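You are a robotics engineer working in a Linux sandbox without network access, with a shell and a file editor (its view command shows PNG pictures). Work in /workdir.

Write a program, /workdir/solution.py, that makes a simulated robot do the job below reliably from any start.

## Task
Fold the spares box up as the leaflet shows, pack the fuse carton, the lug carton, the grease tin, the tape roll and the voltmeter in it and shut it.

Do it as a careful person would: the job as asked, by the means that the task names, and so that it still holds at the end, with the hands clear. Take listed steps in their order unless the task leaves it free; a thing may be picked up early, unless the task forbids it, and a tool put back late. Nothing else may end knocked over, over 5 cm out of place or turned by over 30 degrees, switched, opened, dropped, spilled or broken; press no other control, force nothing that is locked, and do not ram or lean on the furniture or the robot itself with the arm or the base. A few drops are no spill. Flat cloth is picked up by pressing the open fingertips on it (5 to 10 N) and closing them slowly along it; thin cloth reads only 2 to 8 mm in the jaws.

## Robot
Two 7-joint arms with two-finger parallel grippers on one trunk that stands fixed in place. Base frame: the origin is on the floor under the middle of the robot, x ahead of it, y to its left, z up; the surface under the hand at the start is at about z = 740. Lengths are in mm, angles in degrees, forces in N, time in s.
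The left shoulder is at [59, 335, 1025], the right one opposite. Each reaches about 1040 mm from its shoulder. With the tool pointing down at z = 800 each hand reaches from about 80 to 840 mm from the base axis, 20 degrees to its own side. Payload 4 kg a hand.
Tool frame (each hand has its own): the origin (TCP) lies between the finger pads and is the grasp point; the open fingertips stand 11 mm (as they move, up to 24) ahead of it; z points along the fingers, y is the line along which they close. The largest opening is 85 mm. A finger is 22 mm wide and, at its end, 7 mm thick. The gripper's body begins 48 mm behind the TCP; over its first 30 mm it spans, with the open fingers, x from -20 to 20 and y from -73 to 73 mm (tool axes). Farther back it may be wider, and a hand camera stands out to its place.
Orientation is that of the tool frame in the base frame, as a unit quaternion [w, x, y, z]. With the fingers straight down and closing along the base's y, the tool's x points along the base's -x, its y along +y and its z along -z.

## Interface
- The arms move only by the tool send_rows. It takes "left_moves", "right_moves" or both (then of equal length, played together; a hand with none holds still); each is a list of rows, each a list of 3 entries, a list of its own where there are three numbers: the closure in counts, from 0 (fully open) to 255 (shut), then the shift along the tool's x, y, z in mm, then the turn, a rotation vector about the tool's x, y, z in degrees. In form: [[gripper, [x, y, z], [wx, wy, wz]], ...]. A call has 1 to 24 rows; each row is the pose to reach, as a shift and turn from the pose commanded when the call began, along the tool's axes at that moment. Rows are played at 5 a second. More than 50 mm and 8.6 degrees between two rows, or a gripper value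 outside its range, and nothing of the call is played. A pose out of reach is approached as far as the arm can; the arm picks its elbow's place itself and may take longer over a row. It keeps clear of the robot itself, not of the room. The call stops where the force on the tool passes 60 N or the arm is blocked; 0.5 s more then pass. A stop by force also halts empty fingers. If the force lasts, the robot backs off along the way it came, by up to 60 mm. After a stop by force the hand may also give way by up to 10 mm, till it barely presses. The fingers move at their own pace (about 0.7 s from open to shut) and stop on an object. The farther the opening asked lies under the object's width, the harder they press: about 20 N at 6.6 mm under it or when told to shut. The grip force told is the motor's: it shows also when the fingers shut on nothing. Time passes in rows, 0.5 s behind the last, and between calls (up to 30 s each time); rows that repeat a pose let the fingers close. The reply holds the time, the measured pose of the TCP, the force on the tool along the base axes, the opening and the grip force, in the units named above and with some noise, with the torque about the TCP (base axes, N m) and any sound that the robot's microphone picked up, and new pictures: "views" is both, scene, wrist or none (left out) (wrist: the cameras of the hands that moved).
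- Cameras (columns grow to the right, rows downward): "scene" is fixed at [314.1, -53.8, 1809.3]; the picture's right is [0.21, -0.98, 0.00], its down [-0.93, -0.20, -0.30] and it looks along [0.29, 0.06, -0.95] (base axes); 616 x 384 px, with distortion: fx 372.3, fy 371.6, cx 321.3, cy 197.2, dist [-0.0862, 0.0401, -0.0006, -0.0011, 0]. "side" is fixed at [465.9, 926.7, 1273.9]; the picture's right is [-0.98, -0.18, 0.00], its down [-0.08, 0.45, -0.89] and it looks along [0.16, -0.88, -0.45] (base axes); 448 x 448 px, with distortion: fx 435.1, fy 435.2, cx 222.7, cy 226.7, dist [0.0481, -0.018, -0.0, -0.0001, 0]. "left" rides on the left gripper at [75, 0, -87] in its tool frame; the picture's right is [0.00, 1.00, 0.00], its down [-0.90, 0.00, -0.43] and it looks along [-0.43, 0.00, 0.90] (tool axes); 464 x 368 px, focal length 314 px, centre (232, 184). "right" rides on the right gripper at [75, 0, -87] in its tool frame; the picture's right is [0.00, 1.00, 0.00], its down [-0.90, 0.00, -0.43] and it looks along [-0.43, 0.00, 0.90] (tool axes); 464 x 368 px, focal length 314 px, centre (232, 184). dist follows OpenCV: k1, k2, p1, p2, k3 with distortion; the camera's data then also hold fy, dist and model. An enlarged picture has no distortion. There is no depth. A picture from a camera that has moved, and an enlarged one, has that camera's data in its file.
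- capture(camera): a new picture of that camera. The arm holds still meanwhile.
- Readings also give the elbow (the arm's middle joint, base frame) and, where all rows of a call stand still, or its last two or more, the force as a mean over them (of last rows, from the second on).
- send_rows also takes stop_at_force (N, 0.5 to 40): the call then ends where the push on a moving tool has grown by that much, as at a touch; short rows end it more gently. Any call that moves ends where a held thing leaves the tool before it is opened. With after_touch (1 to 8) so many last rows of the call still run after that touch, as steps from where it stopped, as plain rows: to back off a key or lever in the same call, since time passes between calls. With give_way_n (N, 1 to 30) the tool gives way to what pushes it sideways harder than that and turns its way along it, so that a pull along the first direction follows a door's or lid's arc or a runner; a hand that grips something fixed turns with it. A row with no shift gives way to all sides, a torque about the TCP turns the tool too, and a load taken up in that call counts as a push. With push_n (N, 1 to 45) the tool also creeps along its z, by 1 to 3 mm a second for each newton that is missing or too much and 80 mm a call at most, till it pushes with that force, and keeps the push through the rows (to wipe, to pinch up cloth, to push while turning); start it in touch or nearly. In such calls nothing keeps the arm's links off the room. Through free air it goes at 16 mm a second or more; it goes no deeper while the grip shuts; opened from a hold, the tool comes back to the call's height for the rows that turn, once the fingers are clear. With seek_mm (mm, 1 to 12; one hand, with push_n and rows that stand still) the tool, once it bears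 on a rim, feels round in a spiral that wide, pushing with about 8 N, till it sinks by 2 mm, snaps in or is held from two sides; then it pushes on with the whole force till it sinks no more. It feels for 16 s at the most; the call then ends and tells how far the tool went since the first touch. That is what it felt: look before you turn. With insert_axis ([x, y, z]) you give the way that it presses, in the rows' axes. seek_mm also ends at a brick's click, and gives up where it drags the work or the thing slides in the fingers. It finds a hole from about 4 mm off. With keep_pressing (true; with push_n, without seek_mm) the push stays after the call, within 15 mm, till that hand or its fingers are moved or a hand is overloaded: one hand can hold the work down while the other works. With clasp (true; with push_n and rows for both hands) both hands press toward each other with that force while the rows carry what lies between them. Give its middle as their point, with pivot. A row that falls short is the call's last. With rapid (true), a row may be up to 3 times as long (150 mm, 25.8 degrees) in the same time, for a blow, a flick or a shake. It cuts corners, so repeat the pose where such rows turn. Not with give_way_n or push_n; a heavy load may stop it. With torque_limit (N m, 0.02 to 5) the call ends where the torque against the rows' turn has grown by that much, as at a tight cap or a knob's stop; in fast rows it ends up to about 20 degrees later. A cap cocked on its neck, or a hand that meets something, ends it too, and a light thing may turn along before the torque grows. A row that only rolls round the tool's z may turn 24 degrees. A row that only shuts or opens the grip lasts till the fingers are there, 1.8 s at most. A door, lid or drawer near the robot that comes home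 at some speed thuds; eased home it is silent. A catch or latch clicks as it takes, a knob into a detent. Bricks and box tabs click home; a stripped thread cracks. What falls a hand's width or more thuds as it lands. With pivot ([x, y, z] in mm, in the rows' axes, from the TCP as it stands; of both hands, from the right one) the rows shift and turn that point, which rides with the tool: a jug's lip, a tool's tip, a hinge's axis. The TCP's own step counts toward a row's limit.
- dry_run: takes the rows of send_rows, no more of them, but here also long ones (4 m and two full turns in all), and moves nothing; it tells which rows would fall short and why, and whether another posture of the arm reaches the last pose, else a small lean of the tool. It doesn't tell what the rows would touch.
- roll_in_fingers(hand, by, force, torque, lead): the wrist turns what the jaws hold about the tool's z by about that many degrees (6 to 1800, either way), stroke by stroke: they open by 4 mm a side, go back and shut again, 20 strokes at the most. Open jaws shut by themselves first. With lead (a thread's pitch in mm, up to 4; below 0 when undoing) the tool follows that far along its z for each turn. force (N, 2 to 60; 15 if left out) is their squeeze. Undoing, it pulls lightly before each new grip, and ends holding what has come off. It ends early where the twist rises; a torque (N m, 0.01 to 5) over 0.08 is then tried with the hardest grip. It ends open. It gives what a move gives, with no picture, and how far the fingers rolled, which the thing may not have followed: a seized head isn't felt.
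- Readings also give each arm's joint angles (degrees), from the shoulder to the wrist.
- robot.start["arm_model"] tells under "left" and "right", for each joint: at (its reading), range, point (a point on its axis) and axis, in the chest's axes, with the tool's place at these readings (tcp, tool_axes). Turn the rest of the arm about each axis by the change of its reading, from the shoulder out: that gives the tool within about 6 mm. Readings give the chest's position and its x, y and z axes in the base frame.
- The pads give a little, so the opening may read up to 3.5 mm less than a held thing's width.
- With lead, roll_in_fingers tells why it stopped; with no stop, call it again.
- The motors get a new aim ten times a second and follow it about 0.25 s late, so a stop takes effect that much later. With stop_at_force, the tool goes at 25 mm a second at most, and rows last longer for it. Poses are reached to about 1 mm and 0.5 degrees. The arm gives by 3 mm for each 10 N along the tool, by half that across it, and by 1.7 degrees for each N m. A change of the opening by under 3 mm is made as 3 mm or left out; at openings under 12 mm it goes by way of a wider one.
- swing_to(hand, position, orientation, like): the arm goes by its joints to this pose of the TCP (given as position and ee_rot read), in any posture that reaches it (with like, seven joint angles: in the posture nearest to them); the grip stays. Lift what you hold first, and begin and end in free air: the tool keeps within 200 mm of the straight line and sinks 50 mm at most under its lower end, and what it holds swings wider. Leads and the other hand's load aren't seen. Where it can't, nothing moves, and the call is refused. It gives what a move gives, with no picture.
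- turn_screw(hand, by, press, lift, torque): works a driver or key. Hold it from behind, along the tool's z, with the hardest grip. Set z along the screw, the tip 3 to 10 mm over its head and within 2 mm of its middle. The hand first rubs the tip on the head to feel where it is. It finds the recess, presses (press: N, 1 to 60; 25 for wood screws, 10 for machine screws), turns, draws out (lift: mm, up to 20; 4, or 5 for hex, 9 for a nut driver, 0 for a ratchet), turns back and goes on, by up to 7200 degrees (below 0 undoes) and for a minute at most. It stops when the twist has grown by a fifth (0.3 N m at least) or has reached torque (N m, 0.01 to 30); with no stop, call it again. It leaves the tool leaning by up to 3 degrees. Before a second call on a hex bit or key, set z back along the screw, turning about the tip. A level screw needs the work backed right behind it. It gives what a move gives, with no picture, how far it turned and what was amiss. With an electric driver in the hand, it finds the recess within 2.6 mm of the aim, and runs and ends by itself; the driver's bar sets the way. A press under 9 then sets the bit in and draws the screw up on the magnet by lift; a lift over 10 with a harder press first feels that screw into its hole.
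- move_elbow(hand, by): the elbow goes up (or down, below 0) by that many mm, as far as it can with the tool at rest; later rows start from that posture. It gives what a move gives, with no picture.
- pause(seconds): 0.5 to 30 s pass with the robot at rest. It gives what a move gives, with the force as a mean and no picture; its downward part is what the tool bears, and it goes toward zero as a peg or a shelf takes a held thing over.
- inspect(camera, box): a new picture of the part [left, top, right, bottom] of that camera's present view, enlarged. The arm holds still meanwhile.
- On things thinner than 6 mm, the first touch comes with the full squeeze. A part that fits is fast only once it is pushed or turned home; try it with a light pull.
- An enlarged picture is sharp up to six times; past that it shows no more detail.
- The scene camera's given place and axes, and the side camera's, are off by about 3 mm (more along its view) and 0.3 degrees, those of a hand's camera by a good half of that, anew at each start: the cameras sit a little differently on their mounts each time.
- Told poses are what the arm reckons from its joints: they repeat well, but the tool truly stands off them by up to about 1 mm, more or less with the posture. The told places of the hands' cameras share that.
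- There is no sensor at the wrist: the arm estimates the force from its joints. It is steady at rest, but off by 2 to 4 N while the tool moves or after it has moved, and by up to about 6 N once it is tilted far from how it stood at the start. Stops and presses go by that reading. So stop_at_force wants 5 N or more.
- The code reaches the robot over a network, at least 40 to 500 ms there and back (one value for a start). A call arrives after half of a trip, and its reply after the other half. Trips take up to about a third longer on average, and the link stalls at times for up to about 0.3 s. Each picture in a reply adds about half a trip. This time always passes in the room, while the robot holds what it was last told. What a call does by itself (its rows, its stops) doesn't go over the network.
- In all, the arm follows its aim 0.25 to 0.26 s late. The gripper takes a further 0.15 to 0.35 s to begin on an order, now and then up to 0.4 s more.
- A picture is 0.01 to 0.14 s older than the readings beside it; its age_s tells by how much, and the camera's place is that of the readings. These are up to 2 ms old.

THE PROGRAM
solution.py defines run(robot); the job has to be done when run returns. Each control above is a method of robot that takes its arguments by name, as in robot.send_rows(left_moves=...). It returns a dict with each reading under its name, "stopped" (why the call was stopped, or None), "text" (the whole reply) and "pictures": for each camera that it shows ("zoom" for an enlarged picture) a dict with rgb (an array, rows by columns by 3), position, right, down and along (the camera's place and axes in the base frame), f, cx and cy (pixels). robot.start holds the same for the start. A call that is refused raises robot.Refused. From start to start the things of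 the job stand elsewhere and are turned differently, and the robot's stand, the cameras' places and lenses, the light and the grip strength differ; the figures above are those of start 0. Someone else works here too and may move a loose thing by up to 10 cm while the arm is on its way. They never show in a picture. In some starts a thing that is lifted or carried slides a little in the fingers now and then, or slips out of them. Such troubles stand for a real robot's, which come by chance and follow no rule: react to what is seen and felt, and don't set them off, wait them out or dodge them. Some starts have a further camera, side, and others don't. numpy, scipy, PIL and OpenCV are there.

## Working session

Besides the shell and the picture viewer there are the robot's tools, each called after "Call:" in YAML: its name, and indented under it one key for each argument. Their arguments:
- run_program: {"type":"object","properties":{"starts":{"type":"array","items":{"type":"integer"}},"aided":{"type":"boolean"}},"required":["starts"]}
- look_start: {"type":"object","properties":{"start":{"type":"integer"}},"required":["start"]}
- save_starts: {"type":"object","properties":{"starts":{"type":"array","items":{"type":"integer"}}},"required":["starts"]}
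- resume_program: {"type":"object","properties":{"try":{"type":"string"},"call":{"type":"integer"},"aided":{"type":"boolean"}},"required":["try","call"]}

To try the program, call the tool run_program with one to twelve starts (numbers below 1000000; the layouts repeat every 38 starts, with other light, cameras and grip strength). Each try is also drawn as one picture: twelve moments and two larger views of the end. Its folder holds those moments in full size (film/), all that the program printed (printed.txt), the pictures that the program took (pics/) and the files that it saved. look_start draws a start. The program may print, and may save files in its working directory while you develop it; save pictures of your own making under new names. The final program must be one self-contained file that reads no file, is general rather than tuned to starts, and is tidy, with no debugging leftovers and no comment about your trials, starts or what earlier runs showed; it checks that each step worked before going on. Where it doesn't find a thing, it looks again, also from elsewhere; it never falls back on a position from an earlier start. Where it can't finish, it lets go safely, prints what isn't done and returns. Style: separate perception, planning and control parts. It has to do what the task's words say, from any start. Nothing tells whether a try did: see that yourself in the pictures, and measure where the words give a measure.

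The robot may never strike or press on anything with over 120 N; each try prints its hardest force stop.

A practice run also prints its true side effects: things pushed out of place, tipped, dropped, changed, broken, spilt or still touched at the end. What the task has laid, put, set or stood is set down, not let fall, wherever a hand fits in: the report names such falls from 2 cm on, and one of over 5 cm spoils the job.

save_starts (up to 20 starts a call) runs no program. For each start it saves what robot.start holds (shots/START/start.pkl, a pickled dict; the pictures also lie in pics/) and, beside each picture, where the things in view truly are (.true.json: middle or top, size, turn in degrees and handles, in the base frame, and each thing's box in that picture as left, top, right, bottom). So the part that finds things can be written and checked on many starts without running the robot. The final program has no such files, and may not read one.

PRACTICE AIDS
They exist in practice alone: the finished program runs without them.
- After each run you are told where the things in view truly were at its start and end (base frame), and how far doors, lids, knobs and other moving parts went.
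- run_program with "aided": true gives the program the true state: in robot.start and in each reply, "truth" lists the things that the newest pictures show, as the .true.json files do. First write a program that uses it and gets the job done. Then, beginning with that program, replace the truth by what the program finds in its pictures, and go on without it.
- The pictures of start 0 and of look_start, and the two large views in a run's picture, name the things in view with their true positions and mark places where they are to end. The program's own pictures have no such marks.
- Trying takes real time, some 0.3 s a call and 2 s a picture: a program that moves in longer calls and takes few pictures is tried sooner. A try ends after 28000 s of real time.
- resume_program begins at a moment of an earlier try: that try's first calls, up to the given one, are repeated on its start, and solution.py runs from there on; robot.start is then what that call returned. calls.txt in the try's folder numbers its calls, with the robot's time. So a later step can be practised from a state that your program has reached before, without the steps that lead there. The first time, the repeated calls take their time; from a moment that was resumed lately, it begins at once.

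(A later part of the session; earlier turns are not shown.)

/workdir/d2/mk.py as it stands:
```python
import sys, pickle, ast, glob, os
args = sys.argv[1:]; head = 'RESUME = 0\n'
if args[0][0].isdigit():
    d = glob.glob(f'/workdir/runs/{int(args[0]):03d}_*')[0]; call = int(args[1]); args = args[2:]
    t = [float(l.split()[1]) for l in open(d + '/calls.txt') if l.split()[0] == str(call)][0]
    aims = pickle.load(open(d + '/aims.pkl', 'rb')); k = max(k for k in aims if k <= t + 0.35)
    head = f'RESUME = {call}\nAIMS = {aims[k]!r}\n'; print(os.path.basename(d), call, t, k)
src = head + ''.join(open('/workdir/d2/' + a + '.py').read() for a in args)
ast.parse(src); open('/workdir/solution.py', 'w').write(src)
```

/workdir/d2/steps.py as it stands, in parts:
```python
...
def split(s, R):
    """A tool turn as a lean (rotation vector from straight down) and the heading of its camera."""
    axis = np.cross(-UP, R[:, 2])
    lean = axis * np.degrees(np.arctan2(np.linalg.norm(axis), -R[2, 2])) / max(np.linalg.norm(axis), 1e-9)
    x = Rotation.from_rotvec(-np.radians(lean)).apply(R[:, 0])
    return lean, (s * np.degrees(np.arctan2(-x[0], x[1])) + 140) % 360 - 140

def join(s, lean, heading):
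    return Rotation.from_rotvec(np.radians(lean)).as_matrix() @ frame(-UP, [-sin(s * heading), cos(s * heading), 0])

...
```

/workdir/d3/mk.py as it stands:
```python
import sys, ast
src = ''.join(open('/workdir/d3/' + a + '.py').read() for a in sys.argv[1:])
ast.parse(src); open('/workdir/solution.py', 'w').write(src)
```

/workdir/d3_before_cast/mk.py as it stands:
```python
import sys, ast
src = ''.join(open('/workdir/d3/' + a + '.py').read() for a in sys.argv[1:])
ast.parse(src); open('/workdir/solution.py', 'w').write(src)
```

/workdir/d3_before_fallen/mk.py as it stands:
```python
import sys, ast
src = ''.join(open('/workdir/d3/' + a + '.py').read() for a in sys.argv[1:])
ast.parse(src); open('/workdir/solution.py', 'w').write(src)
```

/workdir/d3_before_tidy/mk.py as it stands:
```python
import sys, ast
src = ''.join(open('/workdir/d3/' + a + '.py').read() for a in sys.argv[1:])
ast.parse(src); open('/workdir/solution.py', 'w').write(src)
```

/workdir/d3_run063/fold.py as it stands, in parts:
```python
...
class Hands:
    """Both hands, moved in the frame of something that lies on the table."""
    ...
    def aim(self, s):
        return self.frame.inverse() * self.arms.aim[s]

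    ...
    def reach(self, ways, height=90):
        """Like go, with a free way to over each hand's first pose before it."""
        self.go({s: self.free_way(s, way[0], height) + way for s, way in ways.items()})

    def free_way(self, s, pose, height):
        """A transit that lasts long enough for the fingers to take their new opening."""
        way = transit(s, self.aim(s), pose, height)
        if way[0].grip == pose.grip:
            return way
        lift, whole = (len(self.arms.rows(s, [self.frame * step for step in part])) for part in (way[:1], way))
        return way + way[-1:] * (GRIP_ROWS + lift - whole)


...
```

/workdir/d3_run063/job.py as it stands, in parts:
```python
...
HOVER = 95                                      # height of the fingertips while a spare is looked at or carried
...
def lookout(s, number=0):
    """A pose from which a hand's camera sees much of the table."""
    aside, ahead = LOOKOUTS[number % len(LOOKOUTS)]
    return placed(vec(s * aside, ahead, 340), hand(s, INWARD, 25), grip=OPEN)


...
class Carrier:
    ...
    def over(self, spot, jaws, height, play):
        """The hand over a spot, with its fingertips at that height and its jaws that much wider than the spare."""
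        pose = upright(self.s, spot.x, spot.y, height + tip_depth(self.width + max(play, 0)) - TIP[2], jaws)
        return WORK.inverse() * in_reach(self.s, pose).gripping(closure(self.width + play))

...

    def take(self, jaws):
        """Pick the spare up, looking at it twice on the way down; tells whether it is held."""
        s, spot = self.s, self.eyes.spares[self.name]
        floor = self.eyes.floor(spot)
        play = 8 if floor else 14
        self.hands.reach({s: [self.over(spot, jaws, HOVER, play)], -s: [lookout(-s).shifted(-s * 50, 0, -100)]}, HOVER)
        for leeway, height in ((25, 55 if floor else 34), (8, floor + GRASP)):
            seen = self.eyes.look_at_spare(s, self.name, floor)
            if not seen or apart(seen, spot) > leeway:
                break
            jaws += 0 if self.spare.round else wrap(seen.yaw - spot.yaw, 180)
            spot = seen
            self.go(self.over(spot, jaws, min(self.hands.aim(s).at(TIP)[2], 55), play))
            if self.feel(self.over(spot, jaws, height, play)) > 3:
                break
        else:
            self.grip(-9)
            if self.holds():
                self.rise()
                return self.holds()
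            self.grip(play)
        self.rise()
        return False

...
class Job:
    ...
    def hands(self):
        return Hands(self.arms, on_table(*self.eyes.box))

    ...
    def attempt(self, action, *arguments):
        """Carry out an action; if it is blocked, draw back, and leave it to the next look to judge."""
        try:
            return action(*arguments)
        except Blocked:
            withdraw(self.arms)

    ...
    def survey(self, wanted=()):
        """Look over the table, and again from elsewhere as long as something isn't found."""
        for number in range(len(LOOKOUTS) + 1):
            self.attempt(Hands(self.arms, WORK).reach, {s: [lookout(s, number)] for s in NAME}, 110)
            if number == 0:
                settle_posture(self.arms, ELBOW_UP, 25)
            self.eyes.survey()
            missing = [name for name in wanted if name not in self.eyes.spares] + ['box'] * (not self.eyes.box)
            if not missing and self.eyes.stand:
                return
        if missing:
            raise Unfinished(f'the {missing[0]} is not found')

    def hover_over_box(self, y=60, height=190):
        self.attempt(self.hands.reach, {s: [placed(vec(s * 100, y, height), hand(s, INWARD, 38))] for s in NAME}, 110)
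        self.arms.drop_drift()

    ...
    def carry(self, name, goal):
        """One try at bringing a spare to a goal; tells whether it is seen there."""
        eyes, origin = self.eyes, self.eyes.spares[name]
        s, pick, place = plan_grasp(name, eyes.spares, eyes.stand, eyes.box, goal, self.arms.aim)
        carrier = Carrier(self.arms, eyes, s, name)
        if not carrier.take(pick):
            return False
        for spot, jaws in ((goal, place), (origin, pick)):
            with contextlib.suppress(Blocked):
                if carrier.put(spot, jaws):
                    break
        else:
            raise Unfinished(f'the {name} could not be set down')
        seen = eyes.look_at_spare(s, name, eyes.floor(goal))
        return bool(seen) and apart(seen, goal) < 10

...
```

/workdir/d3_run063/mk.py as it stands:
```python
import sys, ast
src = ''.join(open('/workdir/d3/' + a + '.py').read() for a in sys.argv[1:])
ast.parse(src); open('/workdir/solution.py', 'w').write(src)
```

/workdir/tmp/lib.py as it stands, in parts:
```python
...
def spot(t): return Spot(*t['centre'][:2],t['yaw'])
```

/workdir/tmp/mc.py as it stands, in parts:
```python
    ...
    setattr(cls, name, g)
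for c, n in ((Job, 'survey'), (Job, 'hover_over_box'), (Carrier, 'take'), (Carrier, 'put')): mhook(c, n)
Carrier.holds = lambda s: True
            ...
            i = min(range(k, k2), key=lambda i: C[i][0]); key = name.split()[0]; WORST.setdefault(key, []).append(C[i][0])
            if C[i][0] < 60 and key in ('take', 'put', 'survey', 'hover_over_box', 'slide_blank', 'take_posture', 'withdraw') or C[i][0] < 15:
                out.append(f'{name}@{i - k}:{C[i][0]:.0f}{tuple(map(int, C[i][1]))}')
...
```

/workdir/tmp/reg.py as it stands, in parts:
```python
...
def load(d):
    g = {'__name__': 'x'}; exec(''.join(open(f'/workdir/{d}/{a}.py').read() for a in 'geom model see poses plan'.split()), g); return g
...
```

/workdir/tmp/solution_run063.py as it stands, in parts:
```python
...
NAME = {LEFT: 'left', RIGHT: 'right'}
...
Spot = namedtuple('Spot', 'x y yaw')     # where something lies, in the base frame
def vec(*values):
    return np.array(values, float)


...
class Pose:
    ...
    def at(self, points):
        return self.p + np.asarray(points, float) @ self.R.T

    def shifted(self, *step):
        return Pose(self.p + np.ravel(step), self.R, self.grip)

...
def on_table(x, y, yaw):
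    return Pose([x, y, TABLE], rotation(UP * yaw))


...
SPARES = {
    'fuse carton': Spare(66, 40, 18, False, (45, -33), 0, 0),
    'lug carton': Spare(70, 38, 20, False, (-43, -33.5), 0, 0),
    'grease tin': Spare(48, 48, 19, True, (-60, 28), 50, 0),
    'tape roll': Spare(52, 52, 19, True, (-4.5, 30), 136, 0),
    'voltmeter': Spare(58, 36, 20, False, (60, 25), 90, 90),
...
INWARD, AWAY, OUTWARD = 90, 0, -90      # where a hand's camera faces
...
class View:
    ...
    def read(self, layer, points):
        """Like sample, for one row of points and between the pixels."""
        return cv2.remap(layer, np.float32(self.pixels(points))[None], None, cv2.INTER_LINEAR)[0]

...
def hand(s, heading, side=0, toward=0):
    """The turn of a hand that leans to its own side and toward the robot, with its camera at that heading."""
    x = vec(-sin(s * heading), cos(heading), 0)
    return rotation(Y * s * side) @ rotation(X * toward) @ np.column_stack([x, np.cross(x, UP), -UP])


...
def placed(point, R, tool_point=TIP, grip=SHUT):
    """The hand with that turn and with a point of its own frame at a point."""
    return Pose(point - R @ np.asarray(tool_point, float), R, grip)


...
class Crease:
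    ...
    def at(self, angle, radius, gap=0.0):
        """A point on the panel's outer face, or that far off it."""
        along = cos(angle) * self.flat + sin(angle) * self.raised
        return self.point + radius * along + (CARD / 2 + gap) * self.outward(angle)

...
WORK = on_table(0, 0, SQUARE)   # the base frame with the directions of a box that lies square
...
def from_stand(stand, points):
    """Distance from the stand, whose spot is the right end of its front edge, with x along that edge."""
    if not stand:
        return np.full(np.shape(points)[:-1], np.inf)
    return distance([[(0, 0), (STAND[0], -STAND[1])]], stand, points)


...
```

```bash
cd /workdir; cat d3/plan.py; cat d3/geom.py; cat d3/mock.py
```

```text
# ======================================================================== planning: the table

WORK = on_table(0, 0, SQUARE)   # the base frame with the directions of a box that lies square
SHOULDER = {LEFT: vec(60, 335, 1025), RIGHT: vec(60, -335, 1025)}
WRIST = vec(0, 0, -310)         # the wrist's middle in the tool's frame
REACH = 705                     # the farthest that the wrist should go from its shoulder

HOLDS = [vec(-147.3, 55, 0), vec(147.3, 55, 0), vec(0, -170.3, 0), vec(0, 295.7, 0)]    # where the blank is held

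# Rectangles in the box's frame: the blank with the fingers that slide it, the room that the folds need
# for the fingers and for the hands, and the walls of the folded box.
BLANK = [strip(148, -131, 125), strip(104, -174, 296), strip(135, 125, 252), strip(178, 42, 68), strip(13, -201, 326)]
FINGER_ROOM = BLANK + [strip(215, -20, 20), strip(180, 130, 205), strip(75, -205, 0)]
HAND_ROOM = BLANK + [strip(212, 0, 170), strip(170, 0, 200)]
WALLS = [strip(SIDE, -END, 9 - END), strip(SIDE, END - 6, END),
         *([(s * SIDE, -END), (s * (SIDE - CARD), END)] for s in NAME)]


def distance(rectangles, spot, points):
    """From each of the points to the nearest of the rectangles, which are given in the spot's own frame."""
    local = on_table(*spot).inverse().at(points)[..., :2]
    nearest = np.inf
    for corners in rectangles:
        beyond = np.maximum(np.min(corners, axis=0) - local, local - np.max(corners, axis=0))
        gap = np.linalg.norm(np.maximum(beyond, 0), axis=-1) + np.minimum(beyond.max(axis=-1), 0)
        nearest = np.minimum(nearest, gap)
    return nearest


def rim_points(rectangles, spot):
    """Points along the edges of rectangles that lie at a spot."""
    corners = np.array(rectangles, float)
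    points = np.concatenate([corners + t * (np.roll(corners, 1, axis=1) - corners) for t in np.arange(0, 1, 0.125)])
    return on_table(*spot).at(np.pad(points.reshape(-1, 2), ((0, 0), (0, 1))))


def footprint(name):
    spare = SPARES[name]
    shrink = 0.88 if spare.round else 1
    return [strip(shrink * spare.length / 2, -shrink * spare.width / 2, shrink * spare.width / 2)]


def from_stand(stand, points):
    """Distance from the stand, whose spot is the right end of its front edge, with x along that edge."""
    if not stand:
        return np.full(np.shape(points)[:-1], np.inf)
    return distance([[(0, 0), (STAND[0], -STAND[1])]], stand, points)


def between(first, last, t):
    """The blank part of the way from one spot to another, turning about its middle."""
    a, b = (on_table(*spot).at(MIDDLE) for spot in (first, last))
    yaw = first.yaw + t * wrap(last.yaw - first.yaw)
    x, y, _ = a + t * (b - a) - rotation(UP * yaw) @ MIDDLE
    return Spot(x, y, yaw)


def sweep(route):
    """The spots that the blank passes along a route."""
    spots = []
    for a, b in zip(route, route[1:]):
        length = apart(a, b) + 4 * abs(wrap(b.yaw - a.yaw))
        spots += [between(a, b, t) for t in span(0, 1, 40 / max(length, 40))]
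    return spots


def room_left(route, points):
    """How far the points stay from the blank on its route, and from the fingers' room at its end."""
    gaps = [distance(BLANK, spot, points) for spot in sweep(route)]
    return np.min(gaps + [distance(FINGER_ROOM, route[-1], points)], axis=0)


def in_the_way(route, spares):
    """The spares that have to be set aside before the blank can take a route."""
    names = list(spares)
    points = np.array([rim_points(footprint(name), spares[name]) for name in names])
    return [name for name, gap in zip(names, room_left(route, points).min(axis=1)) if gap < 8]


def plan_route(blank, spares, stand):
    """Where the blank is to be folded, and its way there: clear of the stand and, if it can be, of the spares."""
    def squeeze(shape, spot, margin):
        return max(0, margin - from_stand(stand, rim_points(shape, spot)).min())

    def cost(route):
        goal = route[-1]
        margin = min(15, from_stand(stand, rim_points(BLANK, blank)).min())
        return (squeeze(HAND_ROOM, goal, 15) + max(squeeze(BLANK, spot, margin) for spot in sweep(route))
                + 4 * len(in_the_way(route, spares)) + 3 * len(route) + 0.01 * apart(goal, blank)
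                + ((goal.y + 60) / 45) ** 2 + ((goal.x - 495) / 12) ** 2)
    goals = [Spot(x, y, SQUARE) for x in (485, 495, 505) for y in range(-170, -29, 10)]
    goals = sorted(goals, key=lambda goal: cost([blank, goal]))[:3]
    routes = [[blank, goal] for goal in goals]
    for goal, t, dx, dy in itertools.product(goals[:1], (0, 0.5, 1), (-80, -40, 0, 40), (-100, -50, 0, 50)):
        via = between(blank, goal, 0.5)
        via = between(via, Spot(via.x, via.y, blank.yaw + t * wrap(goal.yaw - blank.yaw)), 1)
        routes.append([blank, Spot(via.x + dx, via.y + dy, via.yaw), goal])
    return min(routes, key=cost)


def parking(name, spares, stand, route, limit=720):
    """The nearest free spot for a spare, no nearer to the table's front edge than things are known to lie."""
    spot = spares[name]
    front = min([other.x for other in spares.values()] + [route[0].x - 30])
    grid = np.array([(x, y, TABLE) for x in np.arange(front, limit, 10) for y in np.arange(-480, 441, 10)])
    room = [room_left(route, grid) - 55, from_stand(stand, grid) - 85]
    room += [np.hypot(grid[:, 0] - other.x, grid[:, 1] - other.y) - 110 for key, other in spares.items() if key != name]
    cost = np.hypot(grid[:, 0] - spot.x, grid[:, 1] - spot.y) - 20 * np.minimum(0, room).sum(axis=0)
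    return Spot(*grid[cost.argmin(), :2], spot.yaw)


def stretch(s, pose):
    """How far a hand's pose takes the wrist from its shoulder."""
    return np.linalg.norm(pose.at(WRIST) - SHOULDER[s])


def in_reach(s, pose):
    """The pose, leaned about the fingertips toward its shoulder as far as the reach asks."""
    axis = np.cross(UP, SHOULDER[s] - pose.p)
    for lean in range(0, 40, 2):
        leaned = hinged(pose.at(TIP), axis / np.linalg.norm(axis), lean) * pose
        if stretch(s, leaned) < REACH:
            break
    return leaned


def upright(s, x, y, height, jaws):
    """The upright hand with the jaws along that direction of the base frame."""
    return placed(vec(x, y, TABLE + height), rotation(UP * jaws) @ np.column_stack([Y, X, -UP]))


def finger_room(name, jaws, spares, stand, box):
    """The gap between the open fingers round a spare and whatever lies near it."""
    spot, reach = spares[name], SPARES[name].length / 2 + 21
    points = rim_points([strip(reach, -12, 12)], Spot(spot.x, spot.y, jaws))
    gaps = [distance(footprint(key), other, points).min() for key, other in spares.items() if key != name]
    return min(gaps + [from_stand(stand, points).min() - 10, distance(WALLS, box, points).min(), 25])


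def plan_grasp(name, spares, stand, box, goal, present):
    """The hand and the jaws' directions at the spare and at its goal; `present` has the hands' poses."""
    spare, spot = SPARES[name], spares[name]
    options = []
    for s, first, last in itertools.product(NAME, range(0, 360, 15 if spare.round else 180), (0, 180)):
        pick, place = spot.yaw + spare.jaws + first, goal.yaw + spare.jaws + last
        poses = upright(s, spot.x, spot.y, 100, pick), upright(s, goal.x, goal.y, 100, place)
        headings = [lean_and_heading(s, WORK.R.T @ pose.R)[1] for pose in (present[s], *poses)]
        camera = from_stand(stand, poses[0].at(95 * X))
        cost = (max(stretch(s, pose) for pose in poses) + 0.5 * stretch(s, poses[0])
                + 0.1 * np.abs(np.diff(headings)).sum() + 5 * sum(max(0, abs(h - 30) - 110) for h in headings[1:])
                - 5 * finger_room(name, pick, spares, stand, box) + 5 * max(0, 10 - camera))
        options.append((cost, s, pick, place))
    return min(options)[1:]

"""Folds the spares box as its leaflet shows, packs the five spares and shuts it.

Parts: geometry, models, perception, planning, control, and the job itself.
Lengths are in mm and angles in degrees. The box's frame has its origin on the table under
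the middle of the base, y toward the lid, x to the right and z up.
"""
import contextlib
import itertools
import re
from collections import namedtuple

import cv2
import numpy as np
from scipy.spatial.transform import Rotation

# ======================================================================== geometry

LEFT, RIGHT = -1, 1
NAME = {LEFT: 'left', RIGHT: 'right'}
TABLE = 740.0
X, Y, UP = np.eye(3)
Spot = namedtuple('Spot', 'x y yaw')     # where something lies, in the base frame


def vec(*values):
    return np.array(values, float)


def sin(deg):
    return np.sin(np.radians(deg))


def cos(deg):
    return np.cos(np.radians(deg))


def wrap(deg, period=360):
    """The equivalent angle nearest to zero."""
    return (deg + period / 2) % period - period / 2


def span(first, last, step):
    """Evenly spaced values from first to last, at most a step apart."""
    return np.linspace(first, last, 1 + max(1, int(np.ceil(abs(last - first) / step))))


def rotation(vector):
    return Rotation.from_rotvec(np.radians(vector)).as_matrix()


def rotvec(R):
    return np.degrees(Rotation.from_matrix(R).as_rotvec())


class Pose:
    """A rigid placement; that of a hand may also carry the closure of its jaws."""

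    def __init__(self, p, R, grip=None):
        self.p, self.R, self.grip = np.asarray(p, float), R, grip

    def __mul__(self, other):
        return Pose(self.at(other.p), self.R @ other.R, other.grip)

    def inverse(self):
        return Pose(-self.R.T @ self.p, self.R.T)

    def at(self, points):
        return self.p + np.asarray(points, float) @ self.R.T

    def shifted(self, *step):
        return Pose(self.p + np.ravel(step), self.R, self.grip)

    def gripping(self, grip):
        return Pose(self.p, self.R, grip)


def on_table(x, y, yaw):
    return Pose([x, y, TABLE], rotation(UP * yaw))


def apart(a, b):
    return np.hypot(a.x - b.x, a.y - b.y)


def hinged(point, axis, angle):
    """The motion that turns space about an axis through a point."""
    R = rotation(np.asarray(axis, float) * angle)
    return Pose(point - R @ np.asarray(point, float), R)

"""Kinematic stand-in for the robot: differential IK, no contacts."""
import numpy as np, pickle
from scipy.spatial.transform import Rotation as Rot
def rodr(a, t):
    x, y, z = a; c, s = np.cos(t), np.sin(t); C = 1 - c
    return np.array([[c + x * x * C, x * y * C - z * s, x * z * C + y * s], [y * x * C + z * s, c + y * y * C, y * z * C - x * s], [z * x * C - y * s, z * y * C + x * s, c + z * z * C]])
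class Chain:
    def __init__(s, start, hand):
        m = start['arm_model'][hand]
        s.at = np.array(m['at']); s.P = np.array(m['point']) + start['chest position']; s.A = np.array([a / np.linalg.norm(a) for a in np.array(m['axis'])])
        s.tcp = np.array(m['tcp']) + start['chest position']; s.T = np.array(m['tool_axes']).T
        s.lo, s.hi = np.array(m['range']).T
    def fk(s, q):
        R = np.eye(3); t = np.zeros(3); P = np.empty((7, 3)); A = np.empty((7, 3)); d = np.radians(q - s.at)
        for j in range(7):
            P[j] = R @ s.P[j] + t; A[j] = R @ s.A[j]
            R = R @ rodr(s.A[j], d[j]); t = P[j] - R @ s.P[j]
        return R @ s.tcp + t, R @ s.T, P, A
    def step(s, q, p, R, iters=4):
        for i in range(iters):
            p1, R1, P, A = s.fk(q)
            e = np.r_[(p - p1) / 300, Rot.from_matrix(R @ R1.T).as_rotvec()]
            if np.abs(e).max() < 1e-4: break
            J = np.vstack([np.cross(A, p1 - P).T / 300, A.T])
            dq = J.T @ np.linalg.solve(J @ J.T + 1e-4 * np.eye(6), e)
            dq *= min(1, 0.3 / max(1e-9, np.abs(dq).max()))
            q = np.clip(q + np.degrees(dq), s.lo, s.hi)
        return q
class Refused(Exception): pass
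class Mock:
    Refused = Refused
    def __init__(s, n=4, q=None):
        s.start = pickle.load(open(f'/workdir/shots/{n}/start.pkl', 'rb'))
        s.c = {h: Chain(s.start, h) for h in ('left', 'right')}
        s.q = {h: np.array(s.start[h + '_joint angles'], float) for h in s.c}
        if q: s.q.update(q)
        s.cmd = {h: s.c[h].fk(s.q[h])[:2] for h in s.c}; s.g = {h: 0 for h in s.c}; s.t = 0; s.trace = []
        s.start = {**s.start, **s.reply()}
    def reply(s, text=''):
        r = dict(time_s=s.t, stopped=None, text=text, pictures={})
        for h in s.c:
            p, R, P, A = s.c[h].fk(s.q[h]); x, y, z, w = Rot.from_matrix(R).as_quat()
            r.update({h + '_position': p.tolist(), h + '_ee_rot': [w, x, y, z], h + '_contact_force': [0, 0, 0], h + '_opening': 85 - s.g[h] / 3, h + '_joint angles': s.q[h].tolist(), h + '_elbow': P[3].tolist(), h + '_finger_force': 0})
        return r
    def send_rows(s, left_moves=None, right_moves=None, **kw):
        rows = {h: m for h, m in (('left', left_moves), ('right', right_moves)) if m}
        n = len(next(iter(rows.values()))); assert n <= 24 and all(len(m) == n for m in rows.values())
        base = dict(s.cmd); text = ''; k = 3 if kw.get('rapid') else 1
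        for i in range(n):
            for h, m in rows.items():
                g, d, w = m[i]; p0, R0 = base[h]; pa, Ra = s.cmd[h]
                p, R = p0 + R0 @ d, R0 @ Rot.from_rotvec(np.radians(w)).as_matrix()
                v = Rot.from_matrix(Ra.T @ R).as_rotvec()
                roll = np.hypot(v[0], v[1]) < 1e-3 and np.linalg.norm(p - pa) < 0.1
                assert np.linalg.norm(p - pa) <= 50 * k and np.degrees(np.linalg.norm(v)) <= max(24 if roll else 0, 8.6 * k), (h, i, p - pa, np.degrees(v))
                for t in ((0.5, 1) if k == 1 else np.arange(1, 7) / 6):
                    s.q[h] = s.c[h].step(s.q[h], pa + (p - pa) * t, Ra @ Rot.from_rotvec(v * t).as_matrix())
                s.cmd[h] = p, R; s.g[h] = g
                p1, R1, _, _ = s.c[h].fk(s.q[h])
                if np.linalg.norm(p1 - p) > 2 or Rot.from_matrix(R1.T @ R).magnitude() > 0.02: text = f'{h} row {i} out of reach {s.q[h].round()}'
            s.t += 0.2
            s.trace.append((s.t, {h: (s.q[h].copy(), s.cmd[h], s.g[h]) for h in s.c}))
        s.t += 0.9
        return s.reply(text)
    def pause(s, seconds): s.t += seconds + 0.3; return s.reply()
    def swing_to(s, hand, position, orientation, like):
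        w, x, y, z = orientation; R = Rot.from_quat([x, y, z, w]).as_matrix()
        s.q[hand] = s.c[hand].step(np.array(like, float), np.array(position), R, 50); s.cmd[hand] = np.array(position), R; s.t += 6
        return s.reply()
def body(c, q):
    """points along forearm, wrist and hand"""
    p, R, P, A = c.fk(q); W = p + R @ [0, 0, -310]; F = p + R @ [0, 0, -100]; t = np.linspace(0, 1, 14)[:, None]
    return np.vstack([P[3] + t * (W - P[3]), W + t * (F - W), P[1] + t * (P[3] - P[1])])
def gap(m, d):
    a, b = (body(m.c[h], d[h][0]) for h in ('left', 'right'))
    D = np.linalg.norm(a[:, None] - b[None], axis=-1); return D.min(), np.unravel_index(D.argmin(), D.shape)
```

```bash
cd /workdir; cat d3/model.py; cat d3/dbg.py d3/dbg2.py; ls runs | tail -5
```

```text
# ======================================================================== models

CARD = 3.0          # thickness of the card
SIDE = 101.5        # the creases round the base lie at x = +-SIDE and y = +-END
END = 74.0
RIM = 48.3          # height of the rolled front wall
LID_CREASE = 119.1
FLAP_CREASE = 256.8
WING_CREASE = 97.0
MIDDLE = vec(0, 61, 0)      # middle of the flat blank
SQUARE = -90.0              # the yaw at which the lid points away from the robot

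Panel = namedtuple('Panel', 'parent crease flat outline')


def symmetric(half):
    """An outline from its right half."""
    return half + [(-x, y) for x, y in reversed(half)]


def strip(width, near, far):
    """The rectangle from x = -width to width and from y = near to far."""
    return symmetric([(width, near), (width, far)])


def blank_panels():
    """Each panel with its parent, a point of its crease, the way it lies from there, and its flat outline."""
    panels = {
        'base': Panel(None, None, None, strip(SIDE, -END, END)),
        'front wall': Panel('base', (0, -END), -Y, strip(103.3, -END, -119.3)),
        'wall top': Panel('front wall', (0, -119.3), -Y, strip(99, -119.3, -125.9)),
        'inner wall': Panel('wall top', (0, -125.9), -Y, symmetric(
            [(99, -125.9), (96, -170.3), (73, -170.3), (71, -173.3), (39, -173.3), (37, -170.3)])),
        'back wall': Panel('base', (0, END), Y, strip(101.8, END, LID_CREASE)),
        'lid': Panel('back wall', (0, LID_CREASE), Y, strip(98, LID_CREASE, 258)),
        'lid flap': Panel('lid', (0, FLAP_CREASE), Y, symmetric([(92.8, FLAP_CREASE), (80.7, 295.7)])),
    }
    for s, name in NAME.items():
        def mirrored(*points):
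            return [(s * x, y) for x, y in points]
        panels[name + ' side'] = Panel('base', (s * SIDE, 0), s * X, mirrored(
            (SIDE, -71), (147.3, -71), (147.3, 71), (SIDE, 71)))
        panels[name + ' front ear'] = Panel(name + ' side', (0, -70.7), -Y, mirrored(
            (105.2, -70.7), (145.7, -70.7), (145.7, -109.5), (135.5, -130), (105.2, -130)))
        panels[name + ' back ear'] = Panel(name + ' side', (0, 70.5), Y, mirrored(
            (105.2, 70.5), (145.7, 70.5), (145.7, 104), (135.5, 124.3), (105.2, 124.3)))
        panels[name + ' lid wing'] = Panel('lid', (s * WING_CREASE, 0), s * X, mirrored(
            (97, 126.5), (104, 128), (115, 134), (125, 146), (134.8, 165), (134.8, 237), (97, 251.9)))
    return panels


PANELS = blank_panels()
CREASES = [name for name in PANELS if name != 'base']


def folded(angles):
    """Where the flat blank's points go, panel by panel, in the box's frame."""
    poses = {'base': Pose(np.zeros(3), np.eye(3))}
    for name in CREASES:
        parent, crease, flat, _ = PANELS[name]
        poses[name] = poses[parent]
        if angles.get(name):
            poses[name] = poses[parent] * hinged(vec(*crease, CARD / 2), np.cross(flat, UP), angles[name])
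    return poses


# A spare's size, its place and yaw in the box, and the jaws' direction from its length; in packing order.
# The places leave room for the fingers beside the walls and beside the spares that are packed earlier.
Spare = namedtuple('Spare', 'length width height round place yaw jaws')
SPARES = {
    'fuse carton': Spare(66, 40, 18, False, (45, -33), 0, 0),
    'lug carton': Spare(70, 38, 20, False, (-43, -33.5), 0, 0),
    'grease tin': Spare(48, 48, 19, True, (-60, 28), 50, 0),
    'tape roll': Spare(52, 52, 19, True, (-4.5, 30), 136, 0),
    'voltmeter': Spare(58, 36, 20, False, (60, 25), 90, 90),
}

# The spares that show neither colour nor marks when upside down, and how much lighter than the table they then are.
UNDERSIDES = {'grease tin': 0.3, 'voltmeter': -0.75}

# The display and the lettering on the voltmeter's dark top: half length, edges across, and paleness.
VOLTMETER_FACE = [(22.3, -6, 13.3, 1.0), (20, -14, -9.5, 0.6)]

# The leaflet's stand: its width and depth, its sheet's lean, and the dark drawings low on the sheet.
# Its frame has the origin at the right end of the front edge, with x along that edge.
STAND = (420, 193)
SHEET_LEAN = 30
DRAWINGS = [[(60, 15), (153, 15), (153, 84), (60, 84)],
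            [(253, 52), (330, 85), (369, 50), (369, 40), (293, 14), (253, 42)],
            [(12, 148), (70, 170), (102, 140), (102, 130), (42, 110), (12, 137)]]

OPEN, SHUT = 0, 255
TIP = vec(0, 0, 23.6)       # the end of the shut fingers in the tool's frame, and their corners
TIP_CORNERS = np.array([[x, y, z] for x in (-11, 11) for y, z in ((-13, 18), (-4.3, 23.6), (4.3, 23.6), (13, 18))])
INWARD, AWAY, OUTWARD = 90, 0, -90      # where a hand's camera faces


def closure(opening):
    """The gripper's order, in counts, for an opening."""
    return SHUT if opening <= 0 else int(round((85 - opening) * 3))


def tip_depth(opening):
    """How far the fingertips stand ahead of the TCP at this opening."""
    return np.sqrt(57 ** 2 - (opening / 2 - 6.4) ** 2) - 33


import pickle, time
np.set_printoptions(precision=1, suppress=True, linewidth=200)
D = dict(n=0, truth={}, looks=0, log=open('log.txt', 'w'), t0=time.time(), aims={})
def note(*a):
    line = ' '.join(re.sub(r'np\.float64\(([^)]*)\)', r'\1', re.sub(r'(\d\.\d)\d+', r'\1', str(x))) for x in a)
    print(line, file=D['log'], flush=True)
def ang(T):
    return ' '.join(f"{''.join(w[0] for w in t['name'][11:].split())}={t['now']:.0f}" for t in T if 'now' in t and abs(t['now']) > 1.4) + ''.join(f" B{t['centre'][0]:.0f},{t['centre'][1]:.0f},{t['centre'][2]:.0f}/{t['yaw']:.0f}/{t['tilt']}" for t in T if t['name'] == 'spares box')
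def remember(r):
    for t in r.get('truth') or []: D['truth'][t['name']] = t
_call, _picture, _send = Arms.call, Arms.picture, Arms.send
def _logged(arms, control, **kw):
    _call(arms, control, **kw); r = arms.reply; D['n'] += 1; remember(r)
    t = D['truth'].get('spares box'); B = on_table(*t['centre'][:2], t['yaw']) if t else D.get('frame', Pose([0, 0, 740], np.eye(3)))
    out = f"#{D['n']} {r['time_s']:.0f}s {control[:5]}"
    for s in NAME:
        m = B.inverse() * arms.measured(s); F = B.R.T @ arms.force(s)
        out += f" {NAME[s][0].upper()}({','.join(f'{v:.0f}' for v in m.at([0,0,23.6]))}) F({','.join(f'{v:.0f}' for v in F)})" + (f" op{arms.opening(s):.0f}" if 1 < arms.opening(s) < 84 else '') + ' j' + ','.join(f'{v:.0f}' for v in arms.joints(s)[[2, 4, 5, 6]]) + ' E' + ','.join(f'{v:.0f}' for v in r[NAME[s] + '_elbow'])
    extra = [l[:170] for l in r['text'].split('\n') if l and not l.startswith(('left_', 'right_', 'time_s', 'chest', 'left joints', 'right joints', 'stopped in', 'stops so', 'all rows', 'played', 'done', 'truth'))]
    line = ' '.join([out, ang(r.get('truth') or []), (r['stopped'] or '')[:140], *extra])
    print(line, file=D['log'], flush=True)
    if r['stopped'] or 'out of reach' in r['text'] or 'leant' in r['text']: print(line)
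def _shot(arms, camera):
    r = arms.robot.capture(camera=camera); D['n'] += 1; remember(r); D['last'] = r
    return r['pictures'][camera]
Arms.call, Arms.picture = _logged, _shot

# ---- development logging
def _tr():
    T = D['truth']; t = T.get('spares box')
    return T, (t and Spot(*t['centre'][:2], t['yaw']))
_short = lambda k: ''.join(w[0] for w in k.split())
_pic = Arms.picture
def _keep(arms, camera):
    p = _pic(arms, camera); D.setdefault('pics', {})[camera] = p; return p
Arms.picture = _keep
def _wrap_eyes(name):
    f = getattr(Eyes, name)
    def g(e, *a):
        prior = dict(box=e.box and tuple(e.box), angles=dict(e.angles), spares={k: tuple(v) for k, v in e.spares.items()})
        D['pics'] = {}; t0 = time.process_time(); D['q'] = []; r = f(e, *a); T, tb = _tr(); A = e.arms; D['looks'] += 1
        args = a if name != 'survey' else ()
        pickle.dump(dict(kind=name, args=args, pictures=D['pics'], truth=dict(T), prior=prior, call=D['n'], mounts=e.mounts, hands={s: (A.measured(s).p, A.measured(s).R, A.opening(s)) for s in NAME}), open(f"look{D['looks']:02d}.pkl", 'wb'))
        out = [f"look{D['looks']} #{D['n']} {A.reply['time_s']:.0f}s/{time.time() - D['t0']:.0f} {name}"]
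        def err(p, k):
            t = T.get(k); return f"({p.x:.0f},{p.y:.0f},{p.yaw:.0f})" + (f"e({p.x - t['centre'][0]:.0f},{p.y - t['centre'][1]:.0f},{wrap(p.yaw - t['yaw'], 180) * (k not in SPARES or not SPARES[k].round):.0f})" if t else '')
        if name in ('survey', 'look_at_box'): out.append('B' + (err(e.box, 'spares box') if e.box else '-'))
        if name == 'survey': out += [k[0] + err(p, k) for k, p in e.spares.items()] + ['S' + str(e.stand and np.round(e.stand))]
        if name == 'look_at_box': out += [r, 'q%d' % (100 * D['q'][-1])] + [f"{_short(k)}={e.angles.get(k, -99):.0f}" + (f"/{T['spares box ' + k]['now']:.0f}" if 'spares box ' + k in T else '') for k in a[0]]
        if name == 'look_at_spare': out += [NAME[a[0]], a[1], a[2], r and err(r, a[1]), 'q%d' % (100 * D['q'][-1]), 'op', A.opening(a[0])]
        if name == 'look_into_box': out += [r, ' '.join('%d' % (100 * q) for q in D['q'])]
        if name == 'calibrate': out += [e.mounts]
        note(*out, f'clicks={A.clicks}' if name == 'look_at_box' else '', f'[{time.process_time() - t0:.1f}]'); return r
    setattr(Eyes, name, g)
for _n in ('survey', 'calibrate', 'look_at_box', 'look_at_spare', 'look_into_box'): _wrap_eyes(_n)
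def _tap(name, pick=None):
    f = globals()[name]
    def g(*a, **k):
        if pick is None: note('>', name, *[x for x in a if isinstance(x, (int, float, str, Spot))])
        r = f(*a, **k)
        if pick is not None: D['q'].append(r[pick])
        elif r is not None: note('  =', r)
        return r
    globals()[name] = g
_tap('fit_box', 2)
_fs = Eyes.find_spare
def _fs2(e, *a):
    r = _fs(e, *a); D['q'].append(r[0]); return r
Eyes.find_spare = _fs2
for _n in 'plan_route plan_grasp parking slide_blank withdraw tilt_by_edge tilt_by_side fold_side fold_ear roll_front_wall squeeze_front_wall press_tabs fold_flap fold_wing lower_lid tuck_flap'.split(): _tap(_n)
_dd = Arms.drop_drift
def _dd2(arms):
    note('  drift', *[np.linalg.norm(arms.measured(s).p - arms.aim[s].p) for s in NAME]); _dd(arms)
Arms.drop_drift = _dd2
063_start150
064_start119
064_start136
064_start137
064_start147
```

View /workdir/start0/pics/000_side.png

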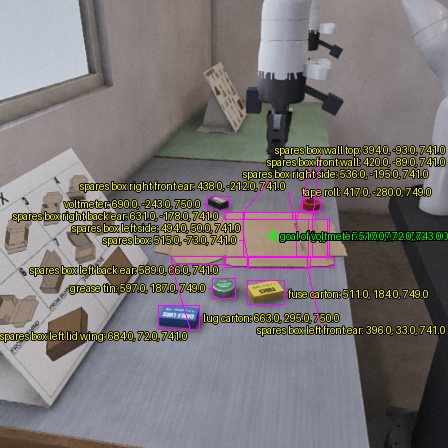

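```bash
cd /workdir; cat > tmp/stands.py <<'E'
import sys, json, glob, pickle; sys.path.insert(0, '/workdir/d3')
exec(''.join(open(f'/workdir/d3/{n}.py').read() for n in ('geom', 'model', 'poses', 'plan')))
KN = {}
for f in sorted(glob.glob('/workdir/runs/0[3-6]*_start*/look0[2-4].pkl')):
    n = int(f.split('start')[1].split('/')[0]) % 38
    if 'leaflet' in KN.get(n, {}) and all(k in KN[n] for k in SPARES): continue
    KN[n] = {**pickle.load(open(f, 'rb'))['truth'], **KN.get(n, {})}
for n in range(38):
    T = dict(KN.get(n, {}))
    for f in glob.glob(f'/workdir/shots/{n}/pics/*.true.json'):
        for t in json.load(open(f))['things']: T[t['name']] = t
    if 'leaflet' not in T: print(n, 'none'); continue
    t = T['leaflet']; st = Spot(*on_table(*t['centre'][:2], t['yaw']).at([210, -96.5, 0])[:2], t['yaw'] + 180)
    d = [from_stand(st, vec(x, y, 0)) for x, y in ((520, 300), (520, 400), (520, 460), (470, 400), (470, 460), (470, 540))]
    print(n, t['centre'], t['yaw'], t.get('size'), np.round(d), [round(T[k]['centre'][1]) for k in SPARES if k in T])
E
python tmp/stands.py
```

```text
0 none
1 none
2 none
3 [728.0, 364.0, 873.0] -73.0 [420.0, 193.0, 265.0] [121.  92.  74. 140. 122. 104.] [94, 292, 214, -140, -296]
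4 [791.0, 432.0, 873.0] -98.0 [420.0, 193.0, 265.0] [153. 167. 176. 217. 225. 236.] [308, 280, 256, -203, -239]
5 none
6 [816.0, 349.0, 873.0] -103.0 [420.0, 193.0, 265.0] [181. 203. 217. 252. 266. 284.] [253, 276, 202, -287, -251]
7 [748.0, 265.0, 873.0] -101.0 [420.0, 193.0, 265.0] [134. 153. 165. 202. 214. 229.] [148, 160, 48, -355, -374]
8 [840.0, 313.0, 873.0] -89.0 [420.0, 193.0, 265.0] [224. 222. 221. 272. 271. 270.] [181, 302, 181, -242, -316]
9 none
10 none
11 [827.0, 330.0, 873.0] -77.0 [420.0, 193.0, 265.0] [209. 187. 173. 236. 222. 217.] [125, 113, 175, -295, -308]
12 [809.0, 341.0, 873.0] -85.0 [420.0, 193.0, 265.0] [195. 186. 181. 236. 231. 225.] [227, 317, 241, -191, -278]
13 [785.0, 381.0, 873.0] -95.0 [420.0, 193.0, 265.0] [160. 169. 174. 219. 224. 231.] [455, 327, 209, 86, -142]
14 none
15 none
16 [744.0, 385.0, 873.0] -83.0 [420.0, 193.0, 265.0] [136. 124. 117. 174. 166. 157.] [245, 227, 346, -276, -176]
17 [817.0, 295.0, 873.0] -89.0 [420.0, 193.0, 265.0] [200. 199. 198. 249. 248. 250.] [222, 110, 98, -424, -333]
18 none
19 [759.0, 312.0, 873.0] -107.0 [420.0, 193.0, 265.0] [129. 158. 175. 206. 223. 247.] [232, 154, 159, -335, -279]
20 [750.0, 371.0, 873.0] -103.0 [420.0, 193.0, 265.0] [112. 134. 148. 183. 196. 214.] [331, 196, 238, -215, -339]
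21 [730.0, 468.0, 873.0] -100.0 [420.0, 193.0, 265.0] [ 81.  99. 109. 148. 158. 172.] [299, 388, 277, -207, -131]
22 [764.0, 259.0, 873.0] -100.0 [420.0, 193.0, 265.0] [151. 168. 179. 218. 228. 242.] [156, 138, 106, -334, -432]
23 none
24 [719.0, 364.0, 873.0] -85.0 [420.0, 193.0, 265.0] [107.  99.  93. 148. 143. 136.] [184, 362, 418, -110, -316]
25 none
26 none
27 none
28 [745.0, 332.0, 873.0] -82.0 [420.0, 193.0, 265.0] [131. 117. 108. 166. 158. 151.] [352, 272, 216, -250, -262]
29 none
30 [822.0, 323.0, 873.0] -84.0 [420.0, 193.0, 265.0] [206. 196. 190. 246. 239. 235.] [242, 173, 310, -342, -286]
31 [804.0, 360.0, 873.0] -92.0 [420.0, 193.0, 265.0] [185. 189. 191. 239. 241. 244.] [268, 197, 237, -195, -279]
32 [835.0, 379.0, 873.0] -89.0 [420.0, 193.0, 265.0] [220. 218. 217. 268. 267. 266.] [339, 218, 197, -265, -241]
33 [745.0, 253.0, 873.0] -83.0 [420.0, 193.0, 265.0] [121. 109. 104. 159. 154. 178.] [139, 261, 105, -359, -267]
34 none
35 [852.0, 330.0, 873.0] -94.0 [420.0, 193.0, 265.0] [233. 240. 244. 289. 294. 299.] [209, 176, 293, -318, -361]
36 [788.0, 419.0, 873.0] -89.0 [420.0, 193.0, 265.0] [174. 172. 171. 222. 221. 219.] [369, 334, 362, -224, -46]
37 none
```

```bash
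cd /workdir; python - <<'E'
import re
def sub(f, a, b):
    t = open(f).read(); assert t.count(a) == 1, (f, a, t.count(a)); open(f, 'w').write(t.replace(a, b))
sub('d3/fold.py', '''    def free_way(self, s, pose, height):''', '''    def part(self, poses):
        """Bring both hands high to a pose each; one that has crossed to the other's side comes back first."""
        for s in NAME:
            if s * self.aim(s).p[0] < -40:
                self.reach({s: [poses[s]]}, 110)
        self.reach({s: [poses[s]] for s in NAME}, 110)

    def free_way(self, s, pose, height):''')
sub('d3/job.py', '''    def take(self, jaws):''', '''    def make_way(self, *spots):
        """Take the other hand aside, well beyond the spots where this one is going to work."""
        s = self.s
        across = max(s * spot.y for spot in spots)
        self.hands.reach({-s: [lookout(-s).shifted(-s * max(50, across - 20), 0, -100)]}, HOVER)

    def take(self, jaws):''')
sub('d3/job.py', '''self.hands.reach({s: [self.over(spot, jaws, HOVER, play)], -s: [lookout(-s).shifted(-s * 50, 0, -100)]}, HOVER)''',
 '''self.hands.reach({s: [self.over(spot, jaws, HOVER, play)]}, HOVER)''')
sub('d3/job.py', '''self.attempt(Hands(self.arms, WORK).reach, {s: [lookout(s, number)] for s in NAME}, 110)''',
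 '''self.attempt(Hands(self.arms, WORK).part, {s: lookout(s, number) for s in NAME})''')
sub('d3/job.py', '''self.attempt(self.hands.reach, {s: [placed(vec(s * 100, y, height), hand(s, INWARD, 38))] for s in NAME}, 110)''',
 '''self.attempt(self.hands.part, {s: placed(vec(s * 100, y, height), hand(s, INWARD, 38)) for s in NAME})''')
sub('d3/job.py', '''        if not carrier.take(pick):
            return False''', '''        carrier.make_way(origin, goal)
        if not carrier.take(pick):
            return False''')
sub('tmp/mc.py', "(Carrier, 'take'), ", "(Carrier, 'make_way'), (Carrier, 'take'), ")
sub('tmp/mc.py', "if C[i][0] < 60 and key in ('take', ", "if C[i][0] < 70 and (name, i - k) != ('hover_over_box', 2) and key in ('make_way', 'take', ")
sub('tmp/mc.py', "or C[i][0] < 15:", "or C[i][0] < 12:")
E
(python tmp/mc.py d3 0 38 > tmp/mc_a.txt 2>&1 &  python tmp/mc.py d3 38 76 > tmp/mc_b.txt 2>&1; wait); sleep 20; cat tmp/mc_a.txt tmp/mc_b.txt
```

```text
0 y-80 t474  
1 y-50 t447  
2 y-50 t524  
3 y-50 t490  
4 y-30 t418  
5 y-50 t504  
6 y-60 t423  
7 y-160 t450  take left lug carton@6:48(7, 0)
8 y-50 t423  
9 y-50 t523  
10 y-60 t442  
11 y-90 t480  
12 y-40 t446  
13 y-80 t486  
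14 y-60 t437  
15 y-50 t503  
16 y-60 t450  
17 y-70 t469  
18 y-40 t468  
19 y-110 t483  
20 y-60 t455  
21 y-50 t460  
22 y-170 t435  
23 y-100 t526  
24 y-90 t509  
25 y-50 t496  
26 y-50 t503  
27 y-50 t494  
28 y-80 t455  
29 y-60 t435  
30 y-60 t419  
31 y-50 t468  
32 y-50 t445  
33 y-160 t474  
34 y-30 t449  
35 y-60 t419  
36 y-50 t463  
37 y-30 t458  
{'take_posture': [151.0, 177.0, 239.0], 'survey': [143.0, 143.0, 266.0], 'make_way': [71.0, 130.0, 214.0], 'take': [48.0, 130.0, 330.0], 'put': [140.0, 154.0, 250.0], 'slide_blank': [112.0, 119.0, 120.0], 'hover_over_box': [57.0, 57.0, 124.0], 'tilt_by_edge': [151.0, 151.0, 151.0], 'tilt_by_side': [139.0, 139.0, 139.0], 'fold_side': [24.0, 24.0, 24.0], 'fold_ear': [20.0, 20.0, 24.0], 'make_front_wall': [13.0, 13.0, 13.0], 'fold_flap': [49.0, 49.0, 49.0], 'fold_wing': [45.0, 45.0, 45.0], 'lower_lid': [80.0, 80.0, 80.0], 'tuck_flap': [37.0, 37.0, 37.0]}
38 y-80 t496  
39 y-50 t472  
40 y-50 t579  
41 y-50 t549  
42 y-30 t446  
43 y-50 t502  
44 y-60 t475  
45 y-160 t450  take left lug carton@6:48(7, 0)
46 y-50 t463  
47 y-50 t561  
48 y-60 t442  
49 y-90 t515  
50 y-40 t524  
51 y-80 t501  
52 y-60 t494  
53 y-50 t558  
54 y-60 t473  
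55 y-70 t514  
56 y-40 t513  
57 y-110 t548  
58 y-60 t466  
59 y-50 t581  
60 y-170 t474  
61 y-100 t545  
62 y-90 t522  
63 y-50 t535  
64 y-50 t605  
65 y-50 t641  
66 y-80 t500  
67 y-60 t460  
68 y-60 t476  
69 y-50 t489  
70 y-50 t491  
71 y-160 t520  
72 y-30 t558  
73 y-60 t504  
74 y-50 t486  
75 y-30 t467  
{'take_posture': [151.0, 177.0, 239.0], 'survey': [143.0, 143.0, 266.0], 'make_way': [71.0, 140.0, 190.0], 'take': [48.0, 147.0, 333.0], 'put': [140.0, 154.0, 252.0], 'slide_blank': [112.0, 119.0, 120.0], 'hover_over_box': [57.0, 57.0, 163.0], 'tilt_by_edge': [151.0, 151.0, 151.0], 'tilt_by_side': [139.0, 139.0, 139.0], 'fold_side': [24.0, 24.0, 24.0], 'fold_ear': [20.0, 20.0, 24.0], 'make_front_wall': [13.0, 13.0, 13.0], 'fold_flap': [49.0, 49.0, 49.0], 'fold_wing': [45.0, 45.0, 45.0], 'lower_lid': [80.0, 80.0, 80.0], 'tuck_flap': [37.0, 37.0, 37.0]}
```

```bash
cd /workdir; python - <<'E'
def sub(f, a, b):
    t = open(f).read(); assert t.count(a) == 1, (f, a, t.count(a)); open(f, 'w').write(t.replace(a, b))
sub('d3/job.py', '''        """Take the other hand aside, well beyond the spots where this one is going to work."""
        s = self.s
        across = max(s * spot.y for spot in spots)
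''', '''        """Take the other hand aside, well beyond where this one is and the spots that it is going to."""
        s = self.s
        across = max(s * place[1] for place in (self.arms.aim[s].p, *spots))
''')
E
python tmp/mc.py d3 0 38 > tmp/mc_a.txt 2>&1 &  python tmp/mc.py d3 76 114 > tmp/mc_b.txt 2>&1; wait; cat tmp/mc_a.txt tmp/mc_b.txt | awk 'NF>3'
```

```text
{'take_posture': [151.0, 177.0, 239.0], 'survey': [143.0, 143.0, 266.0], 'make_way': [132.0, 154.0, 214.0], 'take': [132.0, 154.0, 330.0], 'put': [140.0, 154.0, 250.0], 'slide_blank': [112.0, 119.0, 120.0], 'hover_over_box': [57.0, 57.0, 124.0], 'tilt_by_edge': [151.0, 151.0, 151.0], 'tilt_by_side': [139.0, 139.0, 139.0], 'fold_side': [24.0, 24.0, 24.0], 'fold_ear': [20.0, 20.0, 24.0], 'make_front_wall': [13.0, 13.0, 13.0], 'fold_flap': [49.0, 49.0, 49.0], 'fold_wing': [45.0, 45.0, 45.0], 'lower_lid': [80.0, 80.0, 80.0], 'tuck_flap': [37.0, 37.0, 37.0]}
{'take_posture': [151.0, 177.0, 239.0], 'survey': [143.0, 143.0, 266.0], 'make_way': [132.0, 157.0, 190.0], 'take': [132.0, 157.0, 335.0], 'put': [140.0, 154.0, 247.0], 'slide_blank': [112.0, 119.0, 120.0], 'hover_over_box': [57.0, 57.0, 143.0], 'tilt_by_edge': [151.0, 151.0, 151.0], 'tilt_by_side': [139.0, 139.0, 139.0], 'fold_side': [24.0, 24.0, 24.0], 'fold_ear': [20.0, 20.0, 24.0], 'make_front_wall': [13.0, 13.0, 13.0], 'fold_flap': [49.0, 49.0, 49.0], 'fold_wing': [45.0, 45.0, 45.0], 'lower_lid': [80.0, 80.0, 80.0], 'tuck_flap': [37.0, 37.0, 37.0]}
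```

```bash
cd /workdir; python d3/mk.py geom model see poses plan ctrl fold job dbg dbg2; python -c "import ast;ast.parse(open('solution.py').read())"
```

```text
(no output)
```

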